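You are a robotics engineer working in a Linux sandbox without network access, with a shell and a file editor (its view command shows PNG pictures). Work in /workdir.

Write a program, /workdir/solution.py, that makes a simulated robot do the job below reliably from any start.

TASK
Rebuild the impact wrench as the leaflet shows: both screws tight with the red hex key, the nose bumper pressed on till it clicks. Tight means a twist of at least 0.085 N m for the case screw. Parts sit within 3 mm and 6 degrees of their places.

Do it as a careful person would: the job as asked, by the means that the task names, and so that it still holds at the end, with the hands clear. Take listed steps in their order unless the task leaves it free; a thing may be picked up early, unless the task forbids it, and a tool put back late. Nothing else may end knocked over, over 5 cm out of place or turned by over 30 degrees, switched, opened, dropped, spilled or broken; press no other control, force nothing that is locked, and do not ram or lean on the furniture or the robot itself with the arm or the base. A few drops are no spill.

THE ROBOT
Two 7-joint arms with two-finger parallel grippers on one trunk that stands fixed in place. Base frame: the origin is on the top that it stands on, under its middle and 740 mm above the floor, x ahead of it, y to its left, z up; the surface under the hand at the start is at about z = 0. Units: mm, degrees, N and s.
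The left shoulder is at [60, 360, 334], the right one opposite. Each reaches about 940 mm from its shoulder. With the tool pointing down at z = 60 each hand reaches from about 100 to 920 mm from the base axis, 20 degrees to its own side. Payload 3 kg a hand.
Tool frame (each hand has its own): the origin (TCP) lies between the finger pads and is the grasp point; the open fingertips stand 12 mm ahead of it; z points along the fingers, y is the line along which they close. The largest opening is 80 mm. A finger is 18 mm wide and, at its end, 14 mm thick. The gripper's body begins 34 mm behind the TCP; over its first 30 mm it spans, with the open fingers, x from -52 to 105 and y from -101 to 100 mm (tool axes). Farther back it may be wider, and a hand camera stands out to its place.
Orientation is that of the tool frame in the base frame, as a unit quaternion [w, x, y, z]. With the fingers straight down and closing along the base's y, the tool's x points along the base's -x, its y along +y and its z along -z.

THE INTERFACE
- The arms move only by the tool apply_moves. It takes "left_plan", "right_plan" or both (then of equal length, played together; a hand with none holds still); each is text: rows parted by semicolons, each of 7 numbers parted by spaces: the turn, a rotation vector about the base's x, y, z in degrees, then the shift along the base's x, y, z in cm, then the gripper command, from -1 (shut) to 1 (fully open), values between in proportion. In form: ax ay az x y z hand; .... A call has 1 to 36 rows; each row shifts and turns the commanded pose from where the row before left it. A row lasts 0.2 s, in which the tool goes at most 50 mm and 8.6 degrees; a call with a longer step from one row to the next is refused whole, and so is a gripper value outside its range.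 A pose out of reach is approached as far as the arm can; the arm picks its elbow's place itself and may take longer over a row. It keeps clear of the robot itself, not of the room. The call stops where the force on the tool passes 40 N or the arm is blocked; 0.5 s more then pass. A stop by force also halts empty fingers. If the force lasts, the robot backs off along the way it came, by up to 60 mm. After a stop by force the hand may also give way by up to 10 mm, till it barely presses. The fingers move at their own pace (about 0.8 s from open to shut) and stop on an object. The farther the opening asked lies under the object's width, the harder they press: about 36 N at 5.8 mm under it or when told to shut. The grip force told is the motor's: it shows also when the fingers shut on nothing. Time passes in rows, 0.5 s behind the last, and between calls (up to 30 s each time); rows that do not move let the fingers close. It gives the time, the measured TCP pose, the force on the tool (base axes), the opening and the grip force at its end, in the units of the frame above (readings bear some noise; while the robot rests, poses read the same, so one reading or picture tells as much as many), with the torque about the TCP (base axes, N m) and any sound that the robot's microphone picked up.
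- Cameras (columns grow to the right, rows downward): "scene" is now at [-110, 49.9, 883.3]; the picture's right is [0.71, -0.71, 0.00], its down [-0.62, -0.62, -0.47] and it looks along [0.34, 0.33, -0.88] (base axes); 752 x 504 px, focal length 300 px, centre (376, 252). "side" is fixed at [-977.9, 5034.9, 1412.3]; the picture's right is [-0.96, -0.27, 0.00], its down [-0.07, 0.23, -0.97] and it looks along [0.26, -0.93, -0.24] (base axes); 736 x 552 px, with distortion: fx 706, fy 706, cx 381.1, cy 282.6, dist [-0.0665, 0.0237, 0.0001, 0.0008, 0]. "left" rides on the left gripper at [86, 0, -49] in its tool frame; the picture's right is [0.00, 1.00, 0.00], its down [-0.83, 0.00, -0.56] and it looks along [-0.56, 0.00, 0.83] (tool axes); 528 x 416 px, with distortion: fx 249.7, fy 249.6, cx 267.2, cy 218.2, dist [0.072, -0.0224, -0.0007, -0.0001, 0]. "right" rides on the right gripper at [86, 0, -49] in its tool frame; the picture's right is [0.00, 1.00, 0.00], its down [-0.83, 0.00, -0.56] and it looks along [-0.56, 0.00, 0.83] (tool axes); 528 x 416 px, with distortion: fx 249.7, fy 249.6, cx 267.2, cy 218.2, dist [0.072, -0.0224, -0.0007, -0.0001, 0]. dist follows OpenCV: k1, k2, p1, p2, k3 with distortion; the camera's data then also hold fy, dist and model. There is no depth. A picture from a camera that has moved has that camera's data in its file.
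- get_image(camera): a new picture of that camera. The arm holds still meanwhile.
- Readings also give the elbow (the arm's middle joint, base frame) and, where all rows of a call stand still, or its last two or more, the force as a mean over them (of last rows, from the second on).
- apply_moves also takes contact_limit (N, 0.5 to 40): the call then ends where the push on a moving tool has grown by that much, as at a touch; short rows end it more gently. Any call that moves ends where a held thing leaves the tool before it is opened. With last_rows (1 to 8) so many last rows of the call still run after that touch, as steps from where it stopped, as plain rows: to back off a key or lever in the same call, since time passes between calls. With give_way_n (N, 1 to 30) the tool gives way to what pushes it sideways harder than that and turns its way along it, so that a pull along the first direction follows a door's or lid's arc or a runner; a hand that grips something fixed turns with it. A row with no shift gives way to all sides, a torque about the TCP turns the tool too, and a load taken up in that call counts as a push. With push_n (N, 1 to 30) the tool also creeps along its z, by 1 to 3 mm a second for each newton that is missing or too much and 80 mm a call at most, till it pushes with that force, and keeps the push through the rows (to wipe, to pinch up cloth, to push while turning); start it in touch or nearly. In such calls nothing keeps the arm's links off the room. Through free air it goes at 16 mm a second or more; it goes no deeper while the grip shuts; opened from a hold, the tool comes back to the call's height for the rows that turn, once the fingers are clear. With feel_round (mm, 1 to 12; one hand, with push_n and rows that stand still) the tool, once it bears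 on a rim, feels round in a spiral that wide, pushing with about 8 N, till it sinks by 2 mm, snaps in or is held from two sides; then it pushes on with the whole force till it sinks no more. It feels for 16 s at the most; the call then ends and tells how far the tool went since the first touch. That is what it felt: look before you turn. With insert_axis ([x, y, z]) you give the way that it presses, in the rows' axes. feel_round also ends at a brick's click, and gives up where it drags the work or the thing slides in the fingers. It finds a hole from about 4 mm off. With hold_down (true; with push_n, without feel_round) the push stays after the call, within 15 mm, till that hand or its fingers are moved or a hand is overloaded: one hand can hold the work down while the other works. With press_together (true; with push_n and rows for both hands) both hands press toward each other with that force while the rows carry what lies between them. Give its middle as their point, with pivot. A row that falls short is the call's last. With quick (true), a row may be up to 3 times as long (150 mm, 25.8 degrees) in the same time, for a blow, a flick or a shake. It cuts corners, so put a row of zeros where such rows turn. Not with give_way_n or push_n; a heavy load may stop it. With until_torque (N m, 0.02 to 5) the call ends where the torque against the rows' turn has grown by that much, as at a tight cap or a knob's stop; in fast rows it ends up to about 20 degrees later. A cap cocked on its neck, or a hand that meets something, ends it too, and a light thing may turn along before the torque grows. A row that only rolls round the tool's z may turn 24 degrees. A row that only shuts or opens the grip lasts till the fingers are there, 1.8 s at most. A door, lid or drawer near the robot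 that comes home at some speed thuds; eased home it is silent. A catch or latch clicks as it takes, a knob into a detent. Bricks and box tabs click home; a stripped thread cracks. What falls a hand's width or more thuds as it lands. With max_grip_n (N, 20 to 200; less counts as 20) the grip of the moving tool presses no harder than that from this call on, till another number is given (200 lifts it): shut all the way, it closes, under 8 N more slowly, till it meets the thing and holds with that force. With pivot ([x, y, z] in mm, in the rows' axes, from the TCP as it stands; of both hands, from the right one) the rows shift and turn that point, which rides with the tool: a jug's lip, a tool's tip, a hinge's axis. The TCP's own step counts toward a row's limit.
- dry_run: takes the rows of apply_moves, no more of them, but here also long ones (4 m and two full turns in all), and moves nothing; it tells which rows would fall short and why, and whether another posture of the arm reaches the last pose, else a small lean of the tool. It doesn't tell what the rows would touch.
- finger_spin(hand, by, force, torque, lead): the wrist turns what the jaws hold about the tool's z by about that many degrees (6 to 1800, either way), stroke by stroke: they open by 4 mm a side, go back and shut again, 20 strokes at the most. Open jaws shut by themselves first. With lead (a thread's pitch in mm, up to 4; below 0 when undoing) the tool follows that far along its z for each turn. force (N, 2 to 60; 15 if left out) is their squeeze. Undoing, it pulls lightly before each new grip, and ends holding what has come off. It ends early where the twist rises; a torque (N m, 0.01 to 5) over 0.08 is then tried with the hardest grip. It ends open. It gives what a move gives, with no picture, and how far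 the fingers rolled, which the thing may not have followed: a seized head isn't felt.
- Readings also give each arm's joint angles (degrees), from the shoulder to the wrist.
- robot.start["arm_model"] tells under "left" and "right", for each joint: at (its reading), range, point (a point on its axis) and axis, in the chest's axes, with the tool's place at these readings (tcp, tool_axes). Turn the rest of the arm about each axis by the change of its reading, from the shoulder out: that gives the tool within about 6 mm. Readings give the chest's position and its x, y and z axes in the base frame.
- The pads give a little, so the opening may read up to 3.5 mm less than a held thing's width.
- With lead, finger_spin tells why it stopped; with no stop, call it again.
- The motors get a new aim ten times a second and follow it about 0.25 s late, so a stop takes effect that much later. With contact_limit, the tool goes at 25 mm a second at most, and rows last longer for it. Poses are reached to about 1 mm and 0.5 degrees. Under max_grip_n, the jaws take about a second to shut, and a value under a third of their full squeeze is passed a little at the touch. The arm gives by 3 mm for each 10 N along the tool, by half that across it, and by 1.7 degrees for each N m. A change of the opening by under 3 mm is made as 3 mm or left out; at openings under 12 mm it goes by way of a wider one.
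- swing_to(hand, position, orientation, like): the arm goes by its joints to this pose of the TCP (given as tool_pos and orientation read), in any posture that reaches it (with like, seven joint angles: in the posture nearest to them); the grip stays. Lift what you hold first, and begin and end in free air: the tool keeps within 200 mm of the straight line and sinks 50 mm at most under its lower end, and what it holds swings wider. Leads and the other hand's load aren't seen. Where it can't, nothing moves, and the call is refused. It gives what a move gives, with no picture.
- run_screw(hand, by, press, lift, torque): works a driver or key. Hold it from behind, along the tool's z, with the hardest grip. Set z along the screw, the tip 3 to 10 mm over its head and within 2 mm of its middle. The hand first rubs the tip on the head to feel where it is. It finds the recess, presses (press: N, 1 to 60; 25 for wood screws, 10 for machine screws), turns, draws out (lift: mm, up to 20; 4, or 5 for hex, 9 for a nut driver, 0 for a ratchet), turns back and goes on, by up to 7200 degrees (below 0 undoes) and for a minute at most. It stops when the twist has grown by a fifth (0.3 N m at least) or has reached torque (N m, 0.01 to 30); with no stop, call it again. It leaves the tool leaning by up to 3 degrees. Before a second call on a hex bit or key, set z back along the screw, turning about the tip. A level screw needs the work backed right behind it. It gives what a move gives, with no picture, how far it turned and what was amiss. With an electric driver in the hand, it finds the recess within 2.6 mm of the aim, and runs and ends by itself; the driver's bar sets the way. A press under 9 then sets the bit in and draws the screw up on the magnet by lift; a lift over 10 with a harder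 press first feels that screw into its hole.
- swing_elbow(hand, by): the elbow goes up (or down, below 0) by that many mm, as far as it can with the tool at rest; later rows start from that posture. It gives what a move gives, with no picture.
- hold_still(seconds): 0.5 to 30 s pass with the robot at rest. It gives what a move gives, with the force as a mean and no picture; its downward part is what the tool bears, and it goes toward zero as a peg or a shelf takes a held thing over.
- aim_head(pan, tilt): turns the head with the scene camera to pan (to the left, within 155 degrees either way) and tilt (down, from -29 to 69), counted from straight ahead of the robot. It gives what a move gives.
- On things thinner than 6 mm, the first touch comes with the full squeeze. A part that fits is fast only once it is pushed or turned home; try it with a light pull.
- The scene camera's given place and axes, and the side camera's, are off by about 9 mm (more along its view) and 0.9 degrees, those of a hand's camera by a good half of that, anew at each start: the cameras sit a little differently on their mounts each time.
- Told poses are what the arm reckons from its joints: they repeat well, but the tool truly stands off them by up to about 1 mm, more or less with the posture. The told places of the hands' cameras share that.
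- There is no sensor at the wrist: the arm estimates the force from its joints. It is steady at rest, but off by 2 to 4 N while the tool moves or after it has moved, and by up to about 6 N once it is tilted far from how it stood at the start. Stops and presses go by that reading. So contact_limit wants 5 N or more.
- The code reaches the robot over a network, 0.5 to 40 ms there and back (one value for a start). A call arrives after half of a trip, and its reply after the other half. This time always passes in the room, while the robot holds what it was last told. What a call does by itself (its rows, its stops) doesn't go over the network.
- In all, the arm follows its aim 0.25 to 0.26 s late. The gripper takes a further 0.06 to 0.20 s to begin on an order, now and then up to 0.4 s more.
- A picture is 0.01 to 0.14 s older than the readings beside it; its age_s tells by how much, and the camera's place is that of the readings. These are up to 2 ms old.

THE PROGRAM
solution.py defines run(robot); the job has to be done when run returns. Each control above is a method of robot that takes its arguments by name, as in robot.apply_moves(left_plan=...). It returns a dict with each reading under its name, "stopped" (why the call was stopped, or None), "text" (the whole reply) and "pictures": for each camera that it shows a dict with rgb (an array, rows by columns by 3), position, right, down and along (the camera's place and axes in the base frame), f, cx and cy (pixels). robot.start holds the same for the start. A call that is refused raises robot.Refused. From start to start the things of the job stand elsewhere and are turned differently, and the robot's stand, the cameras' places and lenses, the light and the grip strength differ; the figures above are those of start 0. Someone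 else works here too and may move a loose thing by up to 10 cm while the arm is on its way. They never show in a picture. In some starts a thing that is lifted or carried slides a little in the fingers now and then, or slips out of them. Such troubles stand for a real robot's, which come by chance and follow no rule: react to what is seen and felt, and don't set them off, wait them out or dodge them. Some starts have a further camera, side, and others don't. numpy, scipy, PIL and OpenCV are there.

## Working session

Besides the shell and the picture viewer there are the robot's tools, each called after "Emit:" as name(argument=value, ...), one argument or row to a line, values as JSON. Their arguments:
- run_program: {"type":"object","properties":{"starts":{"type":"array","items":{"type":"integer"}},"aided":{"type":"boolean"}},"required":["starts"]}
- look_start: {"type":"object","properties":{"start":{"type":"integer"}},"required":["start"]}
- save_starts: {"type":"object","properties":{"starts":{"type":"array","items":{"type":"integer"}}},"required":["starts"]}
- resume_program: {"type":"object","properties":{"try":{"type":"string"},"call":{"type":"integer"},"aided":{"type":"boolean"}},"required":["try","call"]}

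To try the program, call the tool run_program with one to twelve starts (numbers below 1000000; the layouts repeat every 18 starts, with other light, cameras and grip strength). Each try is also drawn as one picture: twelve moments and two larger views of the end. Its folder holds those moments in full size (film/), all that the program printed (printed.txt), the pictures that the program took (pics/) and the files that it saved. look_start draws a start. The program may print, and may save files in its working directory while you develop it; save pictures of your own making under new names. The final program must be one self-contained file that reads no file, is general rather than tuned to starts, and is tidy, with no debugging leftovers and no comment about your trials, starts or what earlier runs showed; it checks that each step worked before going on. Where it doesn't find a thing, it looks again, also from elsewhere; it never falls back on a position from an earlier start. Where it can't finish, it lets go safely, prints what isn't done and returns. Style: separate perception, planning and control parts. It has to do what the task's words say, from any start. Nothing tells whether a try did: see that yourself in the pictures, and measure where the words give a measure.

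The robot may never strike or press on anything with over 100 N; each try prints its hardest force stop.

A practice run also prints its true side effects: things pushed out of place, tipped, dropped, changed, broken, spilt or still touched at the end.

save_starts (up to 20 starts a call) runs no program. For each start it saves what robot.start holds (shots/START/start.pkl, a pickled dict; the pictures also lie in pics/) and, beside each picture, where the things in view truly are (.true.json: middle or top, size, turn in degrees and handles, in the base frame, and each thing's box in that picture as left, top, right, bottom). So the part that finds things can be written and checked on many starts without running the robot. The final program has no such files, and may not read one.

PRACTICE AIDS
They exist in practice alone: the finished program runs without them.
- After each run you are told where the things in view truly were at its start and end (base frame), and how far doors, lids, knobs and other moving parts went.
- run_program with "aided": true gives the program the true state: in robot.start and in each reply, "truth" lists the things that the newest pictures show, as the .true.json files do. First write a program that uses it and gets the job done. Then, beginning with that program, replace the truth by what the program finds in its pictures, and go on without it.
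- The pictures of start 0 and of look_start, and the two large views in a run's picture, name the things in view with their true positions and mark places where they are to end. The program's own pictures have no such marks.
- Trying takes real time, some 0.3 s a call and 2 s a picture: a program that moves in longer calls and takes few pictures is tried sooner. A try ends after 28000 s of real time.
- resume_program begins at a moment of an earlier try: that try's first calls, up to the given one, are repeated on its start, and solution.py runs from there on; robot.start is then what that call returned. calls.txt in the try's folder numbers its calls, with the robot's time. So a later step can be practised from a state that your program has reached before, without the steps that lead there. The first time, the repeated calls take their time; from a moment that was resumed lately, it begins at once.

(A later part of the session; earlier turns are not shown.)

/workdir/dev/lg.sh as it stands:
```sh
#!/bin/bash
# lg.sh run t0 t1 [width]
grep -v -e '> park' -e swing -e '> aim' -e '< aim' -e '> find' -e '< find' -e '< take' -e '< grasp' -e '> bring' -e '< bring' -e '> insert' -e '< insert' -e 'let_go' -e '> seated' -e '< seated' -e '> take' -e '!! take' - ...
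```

```bash
cd /workdir && bash dev/lg.sh 040_start90 525 720 170 | grep -v '^[0-9]* *WAY' | grep -v LEVEL | head -110; sed -n '628p;721p' runs/040_start90/log.txt | cut -c150-700
```

```text
528 #332 r <284.7 151.5 150 y0.6 t0.5> F [-1.3 -0.4 5.6] gap 35 {cl: 6} 
530 #333 r <284.7 151.5 150.2 y0.6 t0.5> F [-0.1 0.5 0.9] gap 44 
531 #334 r <284.6 150.9 163 y0.6 t0.5> F [0.4 -1.1 0.7] gap 44 
532 #336 r <284.2 151.4 216.7 y0.6 t0.5> F [-0.3 0.1 0.3] gap 44 
532 M thrust washer m0.74 [-0.3 -0.5 0.4 0.2 -0.6 0 ] 
532 > fit hammer case seat<0 0 0 y90 t0>
532 > grasp case<380.4 449.6 0 y15 t0> Reach(left <380.4 449.6 92.5 y-120 t0> hover65 c55 q[-16 -17 1 168 1 29 -136.])
546 #342 l <381.1 449.4 157.2 y-120 t0.2> F [-0.9 0.1 -1 ] gap 47.5 
546 M hammer case m0.11 [5.3 3.1 0 0 0 7.4] 
546 STOCK + case<420.8 502.6 0 y15.9 t0> 
546 > search <380.4 449.6 0 y15 t0>
546 > fit hammer case seat<0 0 0 y90 t0>
546 > grasp case<420.8 502.6 0 y15.9 t0> Reach(left <420.8 502.6 92.5 y-119.1 t0> hover65 c27 q[-28 -8 7 158 2 29 -142.])
551 #345 l <421.4 502.7 157.6 y-119.2 t0.1> F [-1 0.2 -1.4] gap 47.5 
551 M hammer case m0.59 [-0.3 -0.3 0 0 0 0.1] 
553 #347 l <420.1 501.7 132.3 y-118.7 t0.1> F [-1 0.9 -1.5] gap 47.5 
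553 M hammer case m0.64 [0.2 0.2 0 0 0 0.1] 
555 #350 l <420.1 502.8 92.4 y-118.7 t0.1> F [0.5 0.5 0 ] gap 47.5 {cl: 8} 
556 #351 l <420.1 502.7 92.4 y-119.1 t0.2> F [0.7 -0.1 -0.1] gap 31.8 
557 #352 l <419.6 502.8 96.6 y-119.1 t0.1> F [0.1 -0.1 -4 ] gap 31.8 
559 #354 l <418.9 502.6 212.8 y-119.1 t0.1> F [-0.7 0.6 -4 ] gap 31.8 
563 #356 l <284.7 149.8 294.6 y135 t0.4> F [0.2 0.9 -3.5] gap 31.8 
564 grip m0.76 [-0.3 0.2 -0.2 -0.2 0.1 0.1] 
564 M fixture m0.87 [1.2 -0.5 -0.1 0 0 -0.3] <286.4 149.4 69.9 y-0.1 t0>
565 #360 l <286.1 149.9 276.7 y135 t0.4> F [-0.7 1.2 -4 ] gap 31.8 
565 grip m0.76 [-0.3 0.2 -0.3 -0.2 0.1 0.1] 
565 M fixture m0.85 [0.8 -0.4 -0.1 0 0 -0.3] <286.1 149.6 69.9 y-0.1 t0>
566 #362 l <285.2 149.3 275.1 y135 t0.4> F [0.1 1.3 -3.2] gap 31.8 
574 #363 l <285.7 149.8 193.3 y135 t0.4> F [0.3 -0.3 -2 ] gap 31.8 {cl: 6} 
576 #364 l <286.2 149.7 179.7 y135 t0.4> F [-1.9 1 -3.1] gap 31.8 {cl: 6} T
578 #365 l <285.9 149.8 166.9 y135 t0.4> F [-0.9 0.8 -2.4] gap 31.8 {push: 7} 
578 grip m0.76 [-0.4 0.2 -0.1 0.1 -1.8 0 ] 
589 #367 l <288.8 148.2 161.3 y135.7 t0.5> F [-0.8 0.6 -4.1] gap 31.8 {push: 10, feel: 3} went: [2.4, -1.2, -1.1] |  | : the force on the tool passed its limit at 45 N (t
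590 #368 l <289.3 147.4 161.1 y135.1 t0.5> F [-0.1 0.6 -1.3] gap 39.8 
591 #369 l <288.9 148 175.8 y135.2 t0.5> F [-0.2 0.8 -1.8] gap 39.8 
592 #371 l <288.6 148.3 217.2 y135.1 t0.4> F [-0.8 1.1 -1.7] gap 39.8 
592 M hammer case m0.73 [1.1 -0.9 0.1 -0.3 -0.1 0.2] 
592 > fit case screw seat<41 0 -1 y0 t0>
592 > grasp screw<226 -35.1 4 y0 t0> Reach(left <226 -32.1 79 y-90 t0> hover72 c46 q[100 -1 -33 151 -1 30 -22.])
603 #375 l <226.4 -32.4 150.6 y-89.8 t0.3> F [0.2 1.3 -1 ] gap 25.8 
603 M case screw m0.74 [-0.8 -0.2 0 0 0 0 ] 
605 #377 l <225.6 -32.5 126.5 y-89.8 t0.2> F [-0.3 0.5 -0.7] gap 25.8 
605 M case screw m0.78 [0.2 -0.3 0 0 0 0 ] 
607 #380 l <225.3 -31.7 79.5 y-90.3 t0.3> F [-1 0.8 -1.1] gap 25.8 {cl: 8} 
608 #381 l <225.3 -31.7 79.4 y-90.3 t0.3> F [-1 0.8 -1.1] gap 9 
611 #382 l <224.2 -31.3 126.3 y-90.3 t0.2> F [0.2 0.6 -0.9] gap 9 
612 #384 l <224 -30.8 196.1 y-90.3 t0.2> F [0.5 -0.7 -1.5] gap 9 
618 #386 l <287.9 104.4 276.7 y90.8 t0.2> F [-1.4 0.6 -1.5] gap 9 
619 grip m0.73 [0 -0.2 0.3 0.2 -0.3 0 ] 
619 M hammer case m0.68 [-0.1 0.1 -0.1 0 0 -0.1] 
621 #390 l <287.7 104.9 210.1 y91.2 t0.3> F [-0.5 1.4 -2.1] gap 9 
621 grip m0.73 [0 -0.2 0.3 0.2 -0.2 0 ] 
621 M hammer case m0.69 [0.1 0.3 0 0 0 0 ] 
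622 #392 l <288.6 105.4 207.3 y90.6 t0.5> F [-0.3 0.6 -0.2] gap 9 
629 #393 l <284.9 105.5 145.1 y91.2 t0.2> F [-0.3 0.4 -1.1] gap 9 {cl: 6}  | T
630 #394 l <286.4 105.5 145 y91.2 t0.2> F [0.3 1.5 -1.1] gap 18 
631 #395 l <285.9 105 160.3 y91.2 t0.3> F [-2 0.8 -1.1] gap 18 
633 #397 l <285.3 105.6 217.4 y91.2 t0.3> F [-0.5 0.7 -1.8] gap 18 
633 M case screw m0.62 [0.2 -1.1 -0.2 0.6 0 0 ] 
633 > fit case screw seat<-41 0 -1 y0 t0>
633 > grasp screw<226.6 -84.7 4 y0 t0> Reach(left <226.6 -81.7 79 y-90 t0> hover72 c58 q[80 5 -10 143 2 32 -22.])
639 #400 l <226.3 -82 151 y-89.8 t0.3> F [-1.3 0.6 -2.6] gap 26 
639 M case screw m0.73 [-1.3 -0.5 0 0 0 0 ] 
640 #402 l <225.8 -81.7 126 y-90.3 t0.4> F [1.2 -0.3 -1.6] gap 26 
640 M case screw m0.75 [-0.3 -0.6 0 0 0 0 ] 
642 #405 l <224.4 -83.5 78.7 y-90.3 t0.4> F [0.2 0.6 -0.7] gap 26 {cl: 8} 
644 #406 l <224.4 -83.5 78.7 y-90.3 t0.4> F [0.1 0.5 -0.8] gap 9 
645 #407 l <223.8 -83.4 125.9 y-90.3 t0.4> F [-1 0 -2.1] gap 9 
647 #409 l <223.3 -82.8 194.2 y-90.3 t0.3> F [0 0.2 -1.6] gap 9 
650 #411 l <286.3 192 277 y-88.5 t0.3> F [0.3 -0.3 -0.2] gap 9 
651 grip m0.73 [0 0.4 0.3 -0.6 -0.2 0 ] 
651 M hammer case m0.69 [-0.4 0.3 -0.2 0 0 -1.1] 
653 #415 l <286.3 193 207.9 y-90 t1> F [-1.4 0.3 -1.3] gap 9 
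653 grip m0.69 [0 0.4 0.3 -0.6 -0.3 0 ] 
653 M hammer case m0.73 [-0.8 0.3 0.1 0 0 -1.3] 
654 #417 l <286.3 193.2 207.1 y-90 t0.8> F [-1.5 0.7 -1.1] gap 9 
661 #418 l <285.1 193.2 143.9 y-90.5 t0.9> F [2.3 -1.3 -3.3] gap 9 {cl: 6}  | : the force on the tool passed its limit at 120 N (the readings are from after the stop)
662 #419 l <285.1 193.2 143.9 y-90.5 t0.9> F [-0.3 -0.2 -0.3] gap 18 
663 #420 l <284.8 192.8 159.3 y-90.5 t0.9> F [0.2 0.5 -1.5] gap 18 
664 #422 l <284.5 193.5 217 y-90.5 t0.9> F [-1 -0.1 -0.6] gap 18 
664 M case screw m0.60 [0.1 1 -0.2 -0.5 0 0 ] 
664 > tighten seat<41 0 71 y0 t0>
664 > grasp key<226 -159 4 y0.2 t0> Reach(left <226 -159 114 y0.2 t0> hover72 c8 q[79 11 -7 128 2 41 71.])
668 #425 l <225.5 -159.1 185.2 y0.2 t0.1> F [-0.7 0.3 -0.9] gap 31 
668 M red hex key m0.73 [-1.5 -1.1 0 0 0 -0.2] 
670 #427 l <224.6 -160.3 161.4 y0.2 t0.1> F [0.3 0.7 -0.7] gap 31 
670 M red hex key m0.67 [-0.2 0 0 0 0 -0.2] 
672 #430 l <225 -160.1 114.5 y-0.2 t0.1> F [-0.7 -0.3 -1.1] gap 31 {cl: 8} 
673 #431 l <225 -160.1 114.5 y-0.2 t0.1> F [-0.8 -0.3 -1.2] gap 15 
675 #432 l <225.3 -160.5 162.5 y-0.2 t0.1> F [-0.4 0.3 -3.1] gap 15 
676 #434 l <225.2 -160.4 231.4 y-0.2 t0.1> F [-0.9 0.6 -1.3] gap 15 
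680 #436 l <287.7 108.1 312 y-89 t0.2> F [-0.3 0.5 -1.6] gap 15 
681 grip m0.68 [0.3 0 0.2 0 -1 0 ] 
681 M hammer case m0.58 [-1.2 0.7 0 0 0 0 ] 
683 #440 l <286.5 108.8 257.9 y-88.9 t0.9> F [1.1 0.6 -2.1] gap 15 
683 grip m0.63 [1 0 -0.5 0 -0.8 0 ] 
683 M hammer case m0.62 [-1.1 0.7 -0.1 0 0 0.3] 
684 #442 l <287.1 107.9 255.4 y-88.9 t0.9> F [0.2 0.2 -2.5] gap 15 
rst touch: [2.4, -1.2, -1.1] | stops so far: 1, the hardest at 45 N | stopped in row 3 (left hand): the force on the tool passed its limit at 45 N (the readings are from after the stop)
pped in row 32 (left hand): the force on the tool passed its limit at 120 N (the readings are from after the stop)
```

```bash
cd /workdir && grep -H "passed its limit" runs/0[1-4]*/log.txt | sed -e 's/runs\///; s/\/log.txt//; s/  */ /g' | sed -E 's/stops so far.*passed its limit at ([0-9]+) N.*/ => \1 N/' | cut -c1-190 | tail -40; echo; bash dev/lg.sh 040_start90 1990 2100 170 | grep run_s
```

```text
028_start41: 485.3 #374 apply l <284.4 -55.9 145.8 y-89.5 t0.9> F [ 0.2 -1.5 -2.6] gap 8.7 {'contact_limit': 6}  => 40 N
028_start44: 261.4 #160 swing r <748.7 -166.2 499.9 y123.1 t26.2> F [-2.7 -0.1 -3.1] gap 80.0 dq12  => 138 N
028_start44: 261.4 !! fit Trouble('the right arm was stopped: stopped (right hand): the force on the tool passed its limit at 138 N (the readings are from after the stop); the commanded pose
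028_start44: 262.4 #162 swing r <747.1 -177.8 504.1 y121.4 t26.6> F [-0.4 -0.6 -2. ] gap 80.0 dq29  => 40 N
028_start44: 262.4 !! fit Trouble('the right arm was stopped: stopped (right hand): the force on the tool passed its limit at 40 N (the readings are from after the stop); the commanded pose 
028_start44: 263.4 #164 swing r <746.3 -195.4 508.9 y119.4 t26.6> F [-6.1 0.9 -2.4] gap 80.0 dq28  => 40 N
028_start44: 263.4 !! fit Trouble('the right arm was stopped: stopped (right hand): the force on the tool passed its limit at 40 N (the readings are from after the stop); the commanded pose 
028_start44: 376.8 #236 swing r <747.6 -291.5 529.1 y109.7 t28.6> F [ 3. -0.5 -0.9] gap 80.0 dq5  => 328 N
028_start44: 376.8 !! fit Trouble('the right arm was stopped: stopped (right hand): the force on the tool passed its limit at 328 N (the readings are from after the stop); the commanded pose
028_start44: 377.4 #237 swing l <129.6 899.0 410.0 y17.3 t20.8> F [ 0.5 0. -0.3] gap 80.0 dq31  => 47 N
029_start44: 652.6 #434 apply l <284.9 60.8 145.4 y-92.1 t0.5> F [-0.8 0.8 -0.5] gap 8.7 {'push_n': 10, 'feel_round': 3} the left tool went since the first touch: [2.7, 0.3, 0.2] |  => 54 N
031_start54:1509.3 #876 run_s l <281.1 194.1 187.4 y109.6 t0.2> F [-5.6 3.4 1.7] gap 29.9 {'by': 4000, 'press': 10, 'lift': 5, 'torque': 0.15}  => 46 N
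031_start55: 813.3 #579 apply l <287.5 -147.7 215.1 y90.7 t19.3> F [-0.1 0.1 0.5] gap 8.5  => 47 N
033_start59:1465.5 #758 apply l <283.8 -99.3 162.2 y-61.0 t14.2> F [-1.4 0.3 2.4] gap 42.0 {'contact_limit': 34}  => 69 N
033_start59:1490.0 #773 apply l <283.2 -98.1 162.4 y-60.7 t13.6> F [-1.4 -1.1 1.2] gap 41.7  => 45 N
033_start59:1491.2 #774 swing l <281.5 -95.3 162.2 y-56.4 t13.9> F [-0.8 -0.9 1.4] gap 42.0 dq30  => 49 N
033_start59:1491.2 !! lay_down Trouble('the left arm was stopped: stopped (left hand): the force on the tool passed its limit at 49 N (the readings are from after the stop); the commanded po
033_start59:1493.6 #776 swing l <292.5 -54.8 170.7 y-41.3 t11.5> F [-1.2 0.1 1.3] gap 41.7 dq26  => 170 N
033_start59:1493.6 !! lay_down Trouble('the left arm was stopped: stopped (left hand): the force on the tool passed its limit at 170 N (the readings are from after the stop); the commanded p
040_start74:1035.2 #531 run_s l <285.0 43.3 246.1 y-146.6 t1.6> F [ 1.1 -0.1 0.5] gap 14.3 {'by': 4000, 'press': 10, 'lift': 5, 'torque': 0.15}  => 40 N
040_start90: 589.6 #367 apply l <288.8 148.2 161.3 y135.7 t0.5> F [-0.8 0.6 -4.1] gap 31.8 {'push_n': 10, 'feel_round': 3} the left tool went since the first touch: [2.4, -1.2, -1.1] |  => 4
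040_start90: 661.4 #418 apply l <285.1 193.2 143.9 y-90.5 t0.9> F [ 2.3 -1.3 -3.3] gap 9.0 {'contact_limit': 6}  => 120 N

1991 #983 run_s l <287 194.1 238.2 y28.4 t4.6> F [-0.2 0.4 -0.8] gap 15   | turned: 0 | stopped: the arm has no room here
2015 #1003 run_s l <287.5 192.5 237.7 y15.6 t4.7> F [-0.6 -0.9 -2 ] gap 15   | turned: 0 | stopped: the arm has no room here
2040 #1023 run_s l <288.3 193 238.2 y-7.5 t5> F [-1.1 -1.2 -0.2] gap 15   | turned: 0 | stopped: the arm has no room here
2068 #1043 run_s l <287.2 195.4 236.1 y22.3 t4.6> F [-0.7 -0.8 -1.6] gap 15   | turned: 0 | stopped: the arm has no room here
2090 #1063 run_s l <288 194.5 235.3 y10.4 t4.8> F [-0.1 -1.2 -1.2] gap 15   | turned: 35 | stopped: the twist has grown
```

```bash
cd /workdir && cat src/b_shapes.py src/c_eyes.py
```

```text
# =============================================================================
# Shapes
# =============================================================================

SKIN = 0.3


@dataclass
class Tube:
    """An upright cylinder, solid or bored."""
    radius: float
    low: float
    high: float
    bore: float = 0.0
    at: tuple = (0.0, 0.0)

    def blocks(self, points, rays):
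        """Whether each ray, from its point to the eye, runs through this solid."""
        with np.errstate(divide="ignore", invalid="ignore"):
            ends = (np.array([[self.low + SKIN], [self.high - SKIN]]) - points[:, 2]) / rays[:, 2]
        first, last = np.clip(ends.min(0), 0, 1), np.clip(ends.max(0), 0, 1)
        start, run = points[:, :2] - self.at, rays[:, :2]
        closest = np.clip(-(start * run).sum(1) / np.maximum((run * run).sum(1), 1e-9), first, last)
        near, far_a, far_b = (length(start + run * t[:, None]) for t in (closest, first, last))
        return (last > first) & (near < self.radius - SKIN) & (np.maximum(far_a, far_b) > self.bore + SKIN * (self.bore > 0))

    def corners(self):
        ring = circle(self.radius, 0, self.at, count=20)[0]
        return np.r_[ring + (0, 0, self.low), ring + (0, 0, self.high)]

    def column(self, where):
        x, y, top = moved(where, (*self.at, self.high))
        return x, y, 0, 0, 0, self.radius, top


@dataclass
class Prism:
    """An upright convex prism; its outline runs counterclockwise."""
    outline: np.ndarray
    low: float
    high: float

    def blocks(self, points, rays):
        sides = np.roll(self.outline, -1, 0) - self.outline
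        normals = np.c_[sides[:, 1], -sides[:, 0], np.zeros(len(sides))] / length(sides)[:, None]
        limits = np.r_[(normals[:, :2] * self.outline).sum(1), self.high, -self.low] - SKIN
        normals = np.r_[normals, [[0, 0, 1], [0, 0, -1]]]
        rate = rays @ normals.T
        rate[np.abs(rate) < 1e-9] = 1e-9
        cross = (limits - points @ normals.T) / rate
        return np.where(rate < 0, cross, 0).max(1) < np.where(rate > 0, cross, 1).min(1)

    def corners(self):
        return np.concatenate([np.c_[self.outline, np.full(len(self.outline), z)] for z in (self.low, self.high)])

    def column(self, where):
        low, high = self.outline.min(0), self.outline.max(0)
        x, y, top = moved(where, (*(low + high) / 2, self.high))
        return x, y, yaw_of(where), *(high - low) / 2, 0, top


def rectangle(half_x, half_y, at=(0, 0)):
    return np.array([(1, -1), (1, 1), (-1, 1), (-1, -1)]) * (half_x, half_y) + np.array(at, float)


def circle(radius, z, at=(0, 0), arc=(0, 360), count=None):
    """Points and tangents along a level circle."""
    count = count or int(np.clip(np.radians(arc[1] - arc[0]) * radius / 1.2, 6, 90))
    angles = np.radians(arc[0] + (np.arange(count) + 0.5) / count * (arc[1] - arc[0]))
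    c, s, o = np.cos(angles), np.sin(angles), np.zeros(count)
    return np.c_[at[0] + radius * c, at[1] + radius * s, o + z], np.c_[-s, c, o]


def line(start, end, count=None):
    """Points and tangents along a straight edge, short of its ends."""
    start, run = np.array(start, float), np.subtract(end, start)
    count = count or int(np.clip(length(run) / 1.3, 2, 40))
    shares = (np.arange(count) + 0.8) / (count + 0.6)
    return start + shares[:, None] * run, np.tile(run / length(run), (count, 1))


def border(outline, z):
    return [line((*a, z), (*b, z)) for a, b in zip(outline, np.roll(outline, -1, 0))]


def uprights(outline, low, high):
    return [line((*corner, low), (*corner, high)) for corner in outline]


@dataclass(frozen=True)
class Paint:
    """A range of colours: redness, yellowness and lightness, as logarithms against the wood of the bench."""
    low: tuple
    high: tuple

    def likeness(self, colours):
        beyond = np.maximum(np.maximum(self.low - colours, colours - self.high), 0) / (0.04, 0.05, 0.18)
        return np.exp(-(beyond ** 2).sum(-1))


@dataclass
class Patch:
    """Points of a shape that show in a paint, and points round them that do not."""
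    paint: Paint
    inside: np.ndarray
    outside: np.ndarray


def rings(*circles, count=8):
    """Points on level circles (radius, z)."""
    return np.concatenate([circle(radius, z, count=count)[0] for radius, z in circles])


def lattice(xs, ys, zs):
    return np.stack(np.meshgrid(xs, ys, zs, indexing="ij"), -1).reshape(-1, 3).astype(float)


class Shape:
    """Solids that hide things, edges and flanks of tubes that show in a picture, and patches of colour.

    The colours are tried at each of the yaws, and then the edges at each of the turns from the best yaw.
    """

    def __init__(self, solids, edges=(), flanks=(), patches=(), yaws=(0,), turns=(0,)):
        self.solids, self.curves, self.flanks = list(solids), list(edges), list(flanks)
        self.patches, self.yaws, self.turns = patches, yaws, turns
        self.corners = np.concatenate([solid.corners() for solid in self.solids])
        self.reach = length(self.corners[:, :2]).max()
        self.step = np.clip(self.reach / 8, 3, 7)

    def columns(self, where):
        """Upright columns that cover the shape at this pose."""
        if tilt_of(where) < 10:
            return [solid.column(where) for solid in self.solids]
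        corners = moved(where, self.corners)
        middle = corners[:, :2].mean(0)
        return [(*middle, 0, 0, 0, length(corners[:, :2] - middle).max(), corners[:, 2].max())]

    def hides(self, points, eye):
        hidden = np.zeros(len(points), bool)
        for solid in self.solids:
            hidden |= solid.blocks(points, eye - points)
        return hidden

    def edges(self, eye):
        """The points and tangents of the edges that can be seen from the eye."""
        curves = list(self.curves)
        for tube in self.flanks:
            toward = eye[:2] - tube.at
            spread = np.degrees(np.arccos(min(1.0, tube.radius / max(length(toward), 1e-6))))
            for side in (spread, -spread):
                foot = tube.at + tube.radius * heading(np.degrees(np.arctan2(toward[1], toward[0])) + side)[:2]
                curves.append(line((*foot, tube.low), (*foot, tube.high)))
        points, tangents = (np.concatenate(column) for column in zip(*curves))
        seen = ~self.hides(points, eye)
        return points[seen], tangents[seen]


class Fallen(Shape):
    """A shape that has tipped over toward x and rests on the bench. Its frame is under a point of the upright shape."""

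    def __init__(self, whole, tilt, roll, point, yaws=range(0, 360, 4), turns=(-4, -2, 0, 2, 4)):
        attitude = pose(turn=(0, tilt, 0)) @ standing((0, 0, 0), roll) @ pose(np.negative(point))
        self.whole, self.rest = whole, raised(attitude, -moved(attitude, whole.corners)[:, 2].min())
        bounds = [(corners.min(0), corners.max(0)) for corners in (moved(self.rest, solid.corners()) for solid in whole.solids)]
        boxes = [Prism(rectangle(*(high - low)[:2] / 2, (low + high)[:2] / 2), low[2], high[2]) for low, high in bounds]
        patches = [Patch(patch.paint, moved(self.rest, patch.inside), moved(self.rest, patch.outside)) for patch in whole.patches]
        super().__init__(boxes, whole.curves, [], patches, yaws, turns)
        self.step = 3

    def hides(self, points, eye):
        return self.whole.hides(moved(inverse(self.rest), points), moved(inverse(self.rest), eye))

    def edges(self, eye):
        points, tangents = self.whole.edges(moved(inverse(self.rest), eye))
        return moved(self.rest, points), tangents @ self.rest[:3, :3].T


class Eyes:
    """Takes pictures with the hands' cameras, and keeps what is known of the bench up to date."""

    SURE = 0.33

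    def __init__(self, link, bench):
        self.link, self.bench = link, bench
        self.cameras = {"left": Camera(), "right": Camera()}

    def look(self, hand):
        picture = self.link.call("get_image", camera=hand.side)["pictures"][hand.side]
        return View(picture, self.cameras[hand.side], hand.gap)

    @staticmethod
    def pads(view):
        return Sighting(view, pads_shape(view.gap), lambda values: inverse(view.camera_at(values)) @ view.tool)

    def place_camera(self, views):
        """Find where a camera sits from where it shows the finger pads, which are the same in all its views."""
        starts = [(0, 0, depth, 0, 0, roll) for depth in range(-32, 33) for roll in (-1, 0, 1)]
        start = best_overlay(self.pads(steady(views)), starts, square(16, 0.8))
        fit = fit_edges([self.pads(view) for view in views], start, (5, 5, 8, 0.3, 0.3, 0.5), np.zeros(6), (4, 3, 2, 1.5, 1.5))
        if fit.match < 0.6:
            raise Trouble("a hand's camera does not show its fingers")
        views[0].source.offset = fit.values

    def true_camera(self, views):
        """Find how a camera is turned from pictures of the plate, taken all round one upright axis."""
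        camera, plate = views[0].source, self.bench.plate
        seen = [measure(view, PLATE, plate, [], 7, (-2, 0, 2))[0] for view in views]

        def sighting(view):
            return Sighting(view, PLATE, lambda values: inverse(view.camera_at(values)) @ nudged(plate, values[6:]), view.screens)

        sightings = [sighting(view) for view in views] + [self.pads(views[0])]
        sigmas, prior = (5, 5, 8, 0.6, 0.6, 0.6, 5, 5, 0.4, 0.01, 0.01, 2), np.zeros(12)
        start = np.r_[camera.offset, np.mean([where[:3, 3] for where in seen], 0) - plate[:3, 3], 0, 0, 0]
        fit = fit_edges(sightings, start, sigmas, prior, (6, 5, 4, 3, 2, 1.5, 1.5))
        if fit.match < 0.5:
            return False
        camera.offset = fit.values[:6]
        self.bench.fixtures[JIG] = nudged(plate, fit.values[6:] * (1, 1, 0, 0, 0, 1))
        return True

    def find_fixtures(self, views):
        """Find the jig, the rack and the leaflet. Whether all three are known now."""
        for shape, level in ((JIG, PLATE_HEIGHT), (RACK, 0), (LEAFLET, 0)):
            found = [judge(views, shape, guess, [], 12, shape.turns) for guess in likely_poses(views, shape, level, 2)]
            where, merit = max(found, key=lambda entry: entry[1], default=(None, 0))
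            if merit > self.SURE:
                self.bench.fixtures[shape] = where
        return all(shape in self.bench.fixtures for shape in (JIG, RACK, LEAFLET))

    def guesses(self, views, kind, area):
        """The poses at which parts of a kind may stand. One that has been carried may have dropped on a fixture."""
        bench, count = self.bench, COUNTS[kind.part] + 3
        poses = likely_poses(views, kind.shape, kind.level, count, area)
        if kind is WASHER and STAND in bench.fixtures:
            poses = [where for where in poses if apart(where, bench.fixtures[STAND]) < 6]
            poses += likely_poses(views, kind.shape, 0, 2, area)
        if kind in (SCREW, KEY):
            holes = moved(bench.fixtures[RACK], SCREW_HOLES if kind is SCREW else [KEY_HOLE, *SCREW_HOLES])
            return [standing(hole, yaw_of(min(poses, key=lambda where: length(where[:3, 3] - hole))))
                    for hole in holes if poses]
        fixtures = Room([column for shape, where in bench.fixtures.items() if shape is not STAND
                         for column in shape.columns(where)])
        for level in (BOARD_HEIGHT, RACK_HEIGHT) if kind.part in bench.carried else ():
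            poses += [where for where in likely_poses(views, kind.shape, level, count, area)
                      if fixtures.distance(where[:3, 3] - (0, 0, 1)) < 0]
        return [where for where in poses if fixtures.distance(where[:3, 3] + (0, 0, 4)) > 3]

    def is_gone(self, views, thing):
        """Whether the pictures show the place of a thing from above, and show it empty."""
        top = moved(thing.pose, thing.kind.shape.patches[0].inside)
        screens = self.bench.screens(thing.pose, thing)
        showing = [view for view in views
                   if apart(view.camera, thing.pose) < view.camera[2, 3] - top[0, 2] and view.shows(top).all() and not any(
                       shape.hides(moved(inverse(where), top), moved(inverse(where), view.camera[:3, 3])).any()
                       for shape, where in screens)]
        return bool(showing) and paint_share(showing, thing.kind.shape.patches[0].paint, top)[0] < 0.2

    def take_stock(self, views, area=BENCH):
        """Forget the loose parts that are not where they were, and add those that stand in new places."""
        bench, found = self.bench, []
        bench.things = [thing for thing in bench.things if thing.fitted or not self.is_gone(views, thing)]
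        kinds = [kind for kind, count in COUNTS.items() if sum(thing.fitted and thing.kind is kind for thing in bench.things) < count]
        for kind in kinds + [kind for kind in FALLEN if kind.part in bench.carried and kind.part in bench.missing()]:
            for guess in self.guesses(views, kind, area):
                if all(apart(guess, thing.pose) > 8 for thing in bench.things):
                    found.append((*judge(views, kind.shape, guess, bench.screens(guess), 5, kind.shape.turns), kind))
        for where, merit, kind in sorted(found, key=lambda entry: -entry[1]):
            free = all(apart(where, thing.pose) > (kind.width + thing.kind.width) / 2 - 2 for thing in bench.things)
            wanted = kind.part in bench.missing()
            if free and (wanted or not kind.fallen) and merit > (self.SURE if wanted and not kind.fallen else 0.5):
                bench.things.append(Thing(kind, where))

    def find(self, hand, thing, others=False):
        """Look where a loose thing is, and at the others round it if asked. Whether it is still there."""
        view, shape = self.look(hand), thing.kind.shape
        turns = (-5, 0, 5) if thing.kind.period else (0,)
        where, match = measure(view, shape, thing.pose, self.bench.screens(thing.pose, thing), 5, turns, by_colour=True)
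        colour = colour_match([view], shape, where[None, :3, 3], yaw_of(where))[0]
        if match * (0.5 + colour) > 0.38:
            thing.pose = view.trusted(thing.pose, where)
        else:
            self.bench.things.remove(thing)
        if others or thing not in self.bench.things:
            self.take_stock([view], thing.pose[:2, 3] + [[-150], [150]])
        return thing in self.bench.things

    @staticmethod
    def held(view, load, screens=()):
        return Sighting(view, load.kind.shape, lambda values: inverse(view.camera) @ view.tool @ load.place(values),
                        [*view.screens, *screens])

    def correct_grip(self, view, hand):
        """Find how the held thing lies between the fingers: about as it was taken, unless it has slid or swung."""
        load, kind = hand.load, hand.load.kind
        sighting = self.held(view, load, self.bench.screens(view.tool))
        sigmas = np.array((0.5 * kind.creep, 0.4, 1.5, 0.4, kind.creep if kind.swing else 0.3, 1.0 if kind.period else 0.01))
        fit = fit_edges([sighting], load.slide, sigmas, np.zeros(6))
        swings = [(0, 0, 0, 0, swing, 0) for swing in np.arange(-kind.swing, kind.swing + 1, 2)]
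        aside = np.arange(-4, 4.1) if kind.swing else (-1, -0.5, 0, 0.5, 1)
        start = best_overlay(sighting, swings, lattice(aside, [0], np.arange(-4 if kind.swing else -1, 9, 0.5)))
        slid = fit_edges([sighting], start, sigmas, start * (bool(kind.swing), 0, 1, 0, 1, 0))
        if slid.match > max(0.4, fit.match + 0.08) and slid.support > 1.25 * fit.support:
            hand.load = Load(load.thing, load.place(slid.values))
            return slid
        if fit.match > 0.3:
            load.slide = fit.values
        return fit

    def refind_grip(self, views, hand):
        """Find anew how a long thing lies in the fingers, from pictures in which it has different backgrounds."""
        sighting = self.held(steady(views), hand.load)
        shifts, sigmas = lattice(np.arange(-5, 6), [0], np.arange(-4, 10, 0.5)), (1.5, 0.4, 1.5, 1, 2, 1)
        starts = [best_overlay(sighting, [(0, 0, 0, roll, swing, 0) for roll in (-4, -2, 0, 2, 4)], shifts)
                  for swing in range(-20, 21, 2)]
        fit = max((fit_edges([sighting], start, sigmas) for start in [hand.load.slide, *starts]),
                  key=lambda fit: fit.support - length(fit.values[:3]))
        if fit.match > 0.4:
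            hand.load = Load(hand.load.thing, hand.load.place(fit.values))
        return fit

    def drift(self, view, landmark, screens):
        """The small move from where a landmark was thought to be to where this view shows it.

        The plate is fixed and was measured about as well before, so it counts half.
        """
        shape, where = landmark
        others = [(thing.kind.shape, thing.pose) for thing in self.bench.things if thing.fitted and thing.kind.shape is not shape]
        seen, match = measure(view, shape, where, screens + others, 4, (-1, 0, 1), 0.7)
        share = 0 if match < 0.3 else 0.5 if shape is PLATE else 1
        return nudged(where, share * np.roll(way_between(where, seen), 3) * (1, 1, 0, 0, 0, 1)) @ inverse(where)

    def aim(self, hand, goal, landmark):
        """The pose of the tool that puts the held thing at its goal."""
        view = self.look(hand)
        self.correct_grip(view, hand)
        if landmark:
            goal = self.drift(view, landmark, [(hand.load.kind.shape, view.tool @ inverse(hand.load.grip))]) @ goal
        return goal @ hand.load.grip

    def seated(self, hand, kind, where):
        """The pose of a part if it is seen near a pose on the motor, upright and fully down, else None."""
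        turns = (-8, -4, 0, 4, 8) if kind.period else (0,)
        view, patch = self.look(hand), kind.shape.patches[0]
        seen, match = measure(view, kind.shape, where, self.bench.screens(where), 2.4, turns, 1, 1.5)
        colour = paint_share([view], patch.paint, moved(seen, patch.inside))[0]
        if match * (1 + colour) > 0.76 and abs(seen[2, 3] - where[2, 3]) < 2.5 and tilt_of(seen) < 5:
            return standing((*seen[:2, 3], where[2, 3]), yaw_of(seen))
        return None
```

```bash
cd /workdir && cat src/c_vision.py
```

```text
# =============================================================================
# Perception
# =============================================================================

MOUNT = pose((86, 0, -49.3), (0, -34.23, 0)) @ pose(turn=(0, 0, 90))
BENCH = np.array([(0, -560), (760, 680)])


def nudged(where, values):
    """A pose shifted by the first three values, and turned about its origin by the other three."""
    matrix = pose(where[:3, 3] + values[:3], values[3:6])
    matrix[:3, :3] = matrix[:3, :3] @ where[:3, :3]
    return matrix


class Camera:
    """What has been learnt of a hand's camera: how it sits off its mount, and how it shows the bench's wood."""

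    def __init__(self):
        self.offset = np.zeros(6)
        self.wood = None


class View:
    """One picture of a hand's camera, with its lens and the pose of the hand."""

    def __init__(self, picture, source, gap):
        self.source, self.gap = source, gap
        axes = np.array([picture["right"], picture["down"], picture["along"]], float).T
        self.told = pose(picture["position"], Rotation.from_matrix(axes).as_rotvec(degrees=True))
        self.tool = self.told @ inverse(MOUNT)
        self.screens = [(fingers_shape(gap), self.tool)]
        self.focal = np.array([picture["f"], picture.get("fy", picture["f"])], float)
        self.centre = np.array([picture["cx"], picture["cy"]], float)
        self.dist = np.array(picture.get("dist", np.zeros(5)), float)
        self.rgb = np.asarray(picture["rgb"], np.float32)
        self.size = np.array(self.rgb.shape[1::-1])
        slopes = [ndimage.gaussian_filter(self.rgb, (0.8, 0.8, 0), order=order) for order in ((0, 1, 0), (1, 0, 0))]
        self.slopes = np.concatenate(slopes, 2)
        self.painted = {}

    @property
    def camera(self):
        return self.camera_at(self.source.offset)

    def camera_at(self, offset):
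        return self.told @ pose(offset[:3], offset[3:6])

    @cached_property
    def colours(self):
        """Each pixel's redness, yellowness and lightness against the wood of the bench."""
        logs = np.log(cv2.GaussianBlur(self.rgb, (0, 0), 0.7) + 4)
        colours = np.dstack([logs[..., 0] - logs[..., 1], logs[..., 1] - logs[..., 2], logs[..., 1]])
        if self.source.wood is None:
            pixels = self.project(lattice(range(150, 500, 10), range(-450, 550, 10), [0]))
            self.source.wood = np.median(sample(colours, pixels[self.inside(pixels)]), 0)
        colours = colours - self.source.wood
        wooden = length(colours[..., :2]) < 0.05
        return colours - (0, 0, np.median(colours[wooden, 2]) if wooden.mean() > 0.03 else 0)

    @cached_property
    def clear(self):
        """One for the pixels that show something other than the fingers."""
        mask = np.ones(self.rgb.shape[:2], np.uint8)
        for shape, where in self.screens:
            for solid in shape.solids:
                hull = cv2.convexHull(self.project(moved(where, solid.corners())).astype(np.int32))
                cv2.fillConvexPoly(mask, hull, 0)
        return cv2.erode(mask, np.ones((7, 7)), borderValue=0)

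    def cells(self, points):
        """The rows and columns at which points show, or the nearest on the picture's border."""
        return tuple(np.moveaxis(np.clip(self.project(points) + 0.5, 0, self.size - 1).astype(int), -1, 0)[::-1])

    def shows(self, points):
        return self.clear[self.cells(points)] > 0

    def likeness(self, paint, points):
        """How like a paint the picture is where points show, and whether they do show."""
        if paint not in self.painted:
            self.painted[paint] = (paint.likeness(self.colours) * self.clear).astype(np.float32)
        cells = self.cells(points)
        return self.painted[paint][cells], self.clear[cells]

    def pixels(self, points):
        """Where points, given in the camera's frame, show in the picture."""
        depth = np.maximum(points[..., 2], 1.0)
        x, y = points[..., 0] / depth, points[..., 1] / depth
        k1, k2, p1, p2, k3 = self.dist
        r2 = np.minimum(x * x + y * y, 2.5)
        swell = 1 + r2 * (k1 + r2 * (k2 + r2 * k3))
        bent = [x * swell + 2 * p1 * x * y + p2 * (r2 + 2 * x * x), y * swell + p1 * (r2 + 2 * y * y) + 2 * p2 * x * y]
        return np.stack(bent, -1) * self.focal + self.centre

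    def project(self, points):
        return self.pixels(moved(inverse(self.camera), points))

    def inside(self, pixels, margin=4):
        return np.all((pixels >= margin) & (pixels < self.size - margin), -1)

    def trusted(self, old, new):
        """A pose as this view has measured it, but at its old distance if the view is too flat to tell that."""
        ray = new[:3, 3] - self.camera[:3, 3]
        level = ray * (1, 1, 0) / length(ray[:2])
        doubt = np.clip((np.degrees(np.arctan2(length(ray[:2]), -ray[2])) - 52) / 12, 0, 1)
        return shifted(new, doubt * ((old - new)[:3, 3] @ level) * level)

    def contrast(self, pixels, normals):
        """How fast the colour changes across edges at these pixels."""
        slopes = sample(self.slopes, pixels)
        return length(slopes[..., :3] * normals[..., :1] + slopes[..., 3:] * normals[..., 1:])


def steady(views):
    """The last of a camera's views, with only the edges that stay put: those of the fingers and of what they hold."""
    view = copy(views[-1])
    view.slopes = np.median([each.slopes for each in views], 0)
    return view


def sample(image, pixels):
    """The picture's values at pixels that need not be whole."""
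    x = np.clip(pixels[..., 0], 0, image.shape[1] - 1.001)
    y = np.clip(pixels[..., 1], 0, image.shape[0] - 1.001)
    i, j = y.astype(int), x.astype(int)
    u, v = (x - j).astype(np.float32), (y - i).astype(np.float32)
    if image.ndim == 3:
        u, v = u[..., None], v[..., None]
    return (image[i, j] * (1 - u) + image[i, j + 1] * u) * (1 - v) + (image[i + 1, j] * (1 - u) + image[i + 1, j + 1] * u) * v


@dataclass
class Sighting:
    """A shape in a view. place(values) is its pose in the camera's frame; screens may hide it."""
    view: View
    shape: Shape
    place: object
    screens: list = field(default_factory=list)

    def edges(self, values):
        """The visible edge points in the shape's frame, with their pixels and normals."""
        place = self.place(values)
        points, tangents = self.shape.edges(inverse(place)[:3, 3])
        ahead = moved(place, points)
        pixels = self.view.pixels(ahead)
        run = self.view.pixels(moved(place, points + 0.1 * tangents)) - pixels
        keep = self.view.inside(pixels) & (ahead[:, 2] > 20)
        keep &= length(run) > 0.03 * self.view.focal[0] / np.maximum(ahead[:, 2], 20)
        for screen, where in self.screens:
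            into = inverse(where) @ self.view.camera
            keep &= ~screen.hides(moved(into, ahead), into[:3, 3])
        normals = run[keep, ::-1] * (1, -1) / length(run[keep])[:, None]
        return points[keep], pixels[keep], normals


def nearest_edges(view, pixels, normals, reach):
    """For each pixel, how far along its normal the picture has an edge, and a weight for that edge."""
    steps = np.arange(-reach - 1, reach + 1.01, 0.5)
    across = pixels[:, None] + steps[:, None] * normals[:, None]
    aside = normals[:, None, ::-1] * (0.7, -0.7)
    strength = (view.contrast(across + aside, normals[:, None]) + view.contrast(across - aside, normals[:, None])) / 2
    left, middle, right = strength[:, :-2], strength[:, 1:-1], strength[:, 2:]
    merit = np.where((middle >= left) & (middle > right), middle, 0) * np.exp(-(steps[1:-1] / reach) ** 2)
    rows, best = np.arange(len(pixels)), merit.argmax(1)
    a, b, c = left[rows, best], middle[rows, best], right[rows, best]
    offsets = steps[1:-1][best] + 0.25 * (a - c) / np.minimum(a - 2 * b + c, -1e-6)
    found = merit[rows, best] > 0
    return np.where(found, offsets, 0), found * b * b / (b * b + 25)


@dataclass
class Fit:
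    values: np.ndarray
    match: float
    count: int

    @property
    def support(self):
        """How many more of the edge points lie on edges than would by chance."""
        return (self.match - 0.2) * self.count


def fit_edges(sightings, start, sigmas, prior=None, reaches=(3, 2, 1.5, 1.5)):
    """Adjust the values till the shapes' edges lie on the pictures' edges, within sigmas of the prior."""
    values = np.array(start, float)
    prior = values.copy() if prior is None else np.array(prior, float)
    stiffness = np.diag(1 / np.square(np.array(sigmas, float)))
    for reach in reaches:
        rows, offsets, weights = [], [], []
        for sighting in sightings:
            points, pixels, normals = sighting.edges(values)
            beside = [sighting.view.pixels(moved(sighting.place(values + 0.01 * unit), points))
                      for unit in np.eye(len(values))]
            rows.append((((np.array(beside) - pixels) * normals).sum(-1) / 0.01).T)
            offset, weight = nearest_edges(sighting.view, pixels, normals, reach)
            offsets.append(offset)
            weights.append(weight)
        rows, offsets, weights = np.concatenate(rows), np.concatenate(offsets), np.concatenate(weights)
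        step = np.zeros(len(values))
        for _ in range(4):
            trust = weights / (1 + ((offsets - rows @ step) / (0.35 * reach)) ** 2) / 2.0
            normal = rows.T @ (rows * trust[:, None]) + stiffness
            step = np.linalg.solve(normal, rows.T @ (trust * offsets) + stiffness @ (prior - values))
        values += step
    agree = weights * np.exp(-((offsets - rows @ step) / 1.0) ** 2)
    return Fit(values, float(agree.mean()) if len(agree) else 0.0, len(agree))


def best_overlay(sighting, starts, shifts, liking=1.0):
    """Of all the starting values, each with all the shifts, the one that puts the edges on the most contrast."""
    view, best, most = sighting.view, np.array(starts[0], float), 0
    for values in np.array(starts, float):
        points, _, normals = (column[::2] for column in sighting.edges(values))
        place = sighting.place(values)
        axes = np.array([sighting.place(values + unit)[:3, 3] - place[:3, 3] for unit in np.eye(6)[:3]])
        pixels = view.pixels(moved(place, points) + (shifts @ axes)[:, None])
        merits = liking * (np.minimum(view.contrast(pixels, normals), 12) * view.inside(pixels, 0)).sum(1) / (len(points) + 10)
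        if merits.max() > most:
            best, most = np.r_[values[:3] + shifts[merits.argmax()], values[3:]], merits.max()
    return best


def paint_share(views, paint, points):
    """How like a paint the pictures are, on the whole, at each set of points. Also how much of each set shows."""
    total = shown = 0
    for view in views:
        likeness, shows = view.likeness(paint, points)
        total, shown = total + likeness, shown + shows
    seen = shown > 0
    return (total / np.maximum(shown, 1)).sum(-1) / np.maximum(seen.sum(-1), 1), seen.mean(-1)


def colour_match(views, shape, spots, yaw):
    """How well the pictures' colours agree with a shape that stands at each of the spots, from 0 to 1."""
    match = 0
    for patch in shape.patches:
        (inside, seen), (outside, _) = (paint_share(views, patch.paint, spots[:, None] + moved(standing((0, 0, 0), yaw), points))
                                        for points in (patch.inside, patch.outside))
        match += (inside - outside) * np.minimum(1, 1.5 * seen) / len(shape.patches)
    return match


def likely_poses(views, shape, level, count, area=BENCH):
    """The upright poses on a level at which the pictures' colours are most like a shape's."""
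    spots = lattice(*(np.arange(low, high, shape.step) for low, high in area.T), [level])
    first = shape.patches[0]
    spots = spots[paint_share(views, first.paint, spots[:, None] + first.inside[:1])[0] > 0.25]
    if not len(spots):
        return []
    matches = np.array([colour_match(views, shape, spots, yaw) for yaw in shape.yaws])
    yaws, matches = np.array(shape.yaws)[matches.argmax(0)], matches.max(0)
    poses = []
    while len(poses) < count and matches.max() > 0.2:
        best = matches.argmax()
        poses.append(standing(spots[best], yaws[best]))
        matches[length(spots - spots[best]) < max(15, 0.8 * shape.reach)] = 0
    return poses


def square(half, step):
    """Level shifts that cover a square."""
    ticks = np.arange(-half, half + 0.01, step)
    return lattice(ticks, ticks, [0])


def measure(view, shape, guess, screens, span, turns=(0,), rise=0.01, tilt=0.01, by_colour=False):
    """The pose near a guess at which a shape fits a picture best, and how well its edges match there.

    It is looked for within span sideways, at each of the turns; rise and tilt tell how far else it may be off.
    """
    sighting = Sighting(view, shape, lambda values: inverse(view.camera) @ nudged(guess, values), view.screens + screens)
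    shifts = square(span, max(0.8, span / 10))
    liking = 0.3 + np.maximum(0, colour_match([view], shape, guess[:3, 3] + shifts, yaw_of(guess))) if by_colour else 1
    start = best_overlay(sighting, [(0, 0, 0, 0, 0, turn) for turn in turns], shifts, liking)
    spin = 5 if len(shape.turns) > 1 else 0.01
    fit = fit_edges([sighting], start, (span, span, rise, tilt, tilt, spin), np.r_[np.zeros(5), start[5]])
    return nudged(guess, fit.values), fit.match * min(1, fit.count / 25)


def judge(views, shape, guess, screens, span, turns):
    """The pose near a guess at which a shape stands, and how sure that is by edges and colours, from 0 to 1."""
    top = moved(guess, shape.patches[0].inside)
    showing = sorted(views, key=lambda view: length(view.camera[:3, 3] - top[0]) + 500 * (1 - view.shows(top).mean()))
    fits = [measure(view, shape, guess, screens, span, turns, by_colour=True) for view in showing[:2] if shape.curves]
    where, match = max(fits, key=lambda fit: fit[1], default=(guess, 0.6))
    return where, match * colour_match(views, shape, where[None, :3, 3], yaw_of(where))[0]
```

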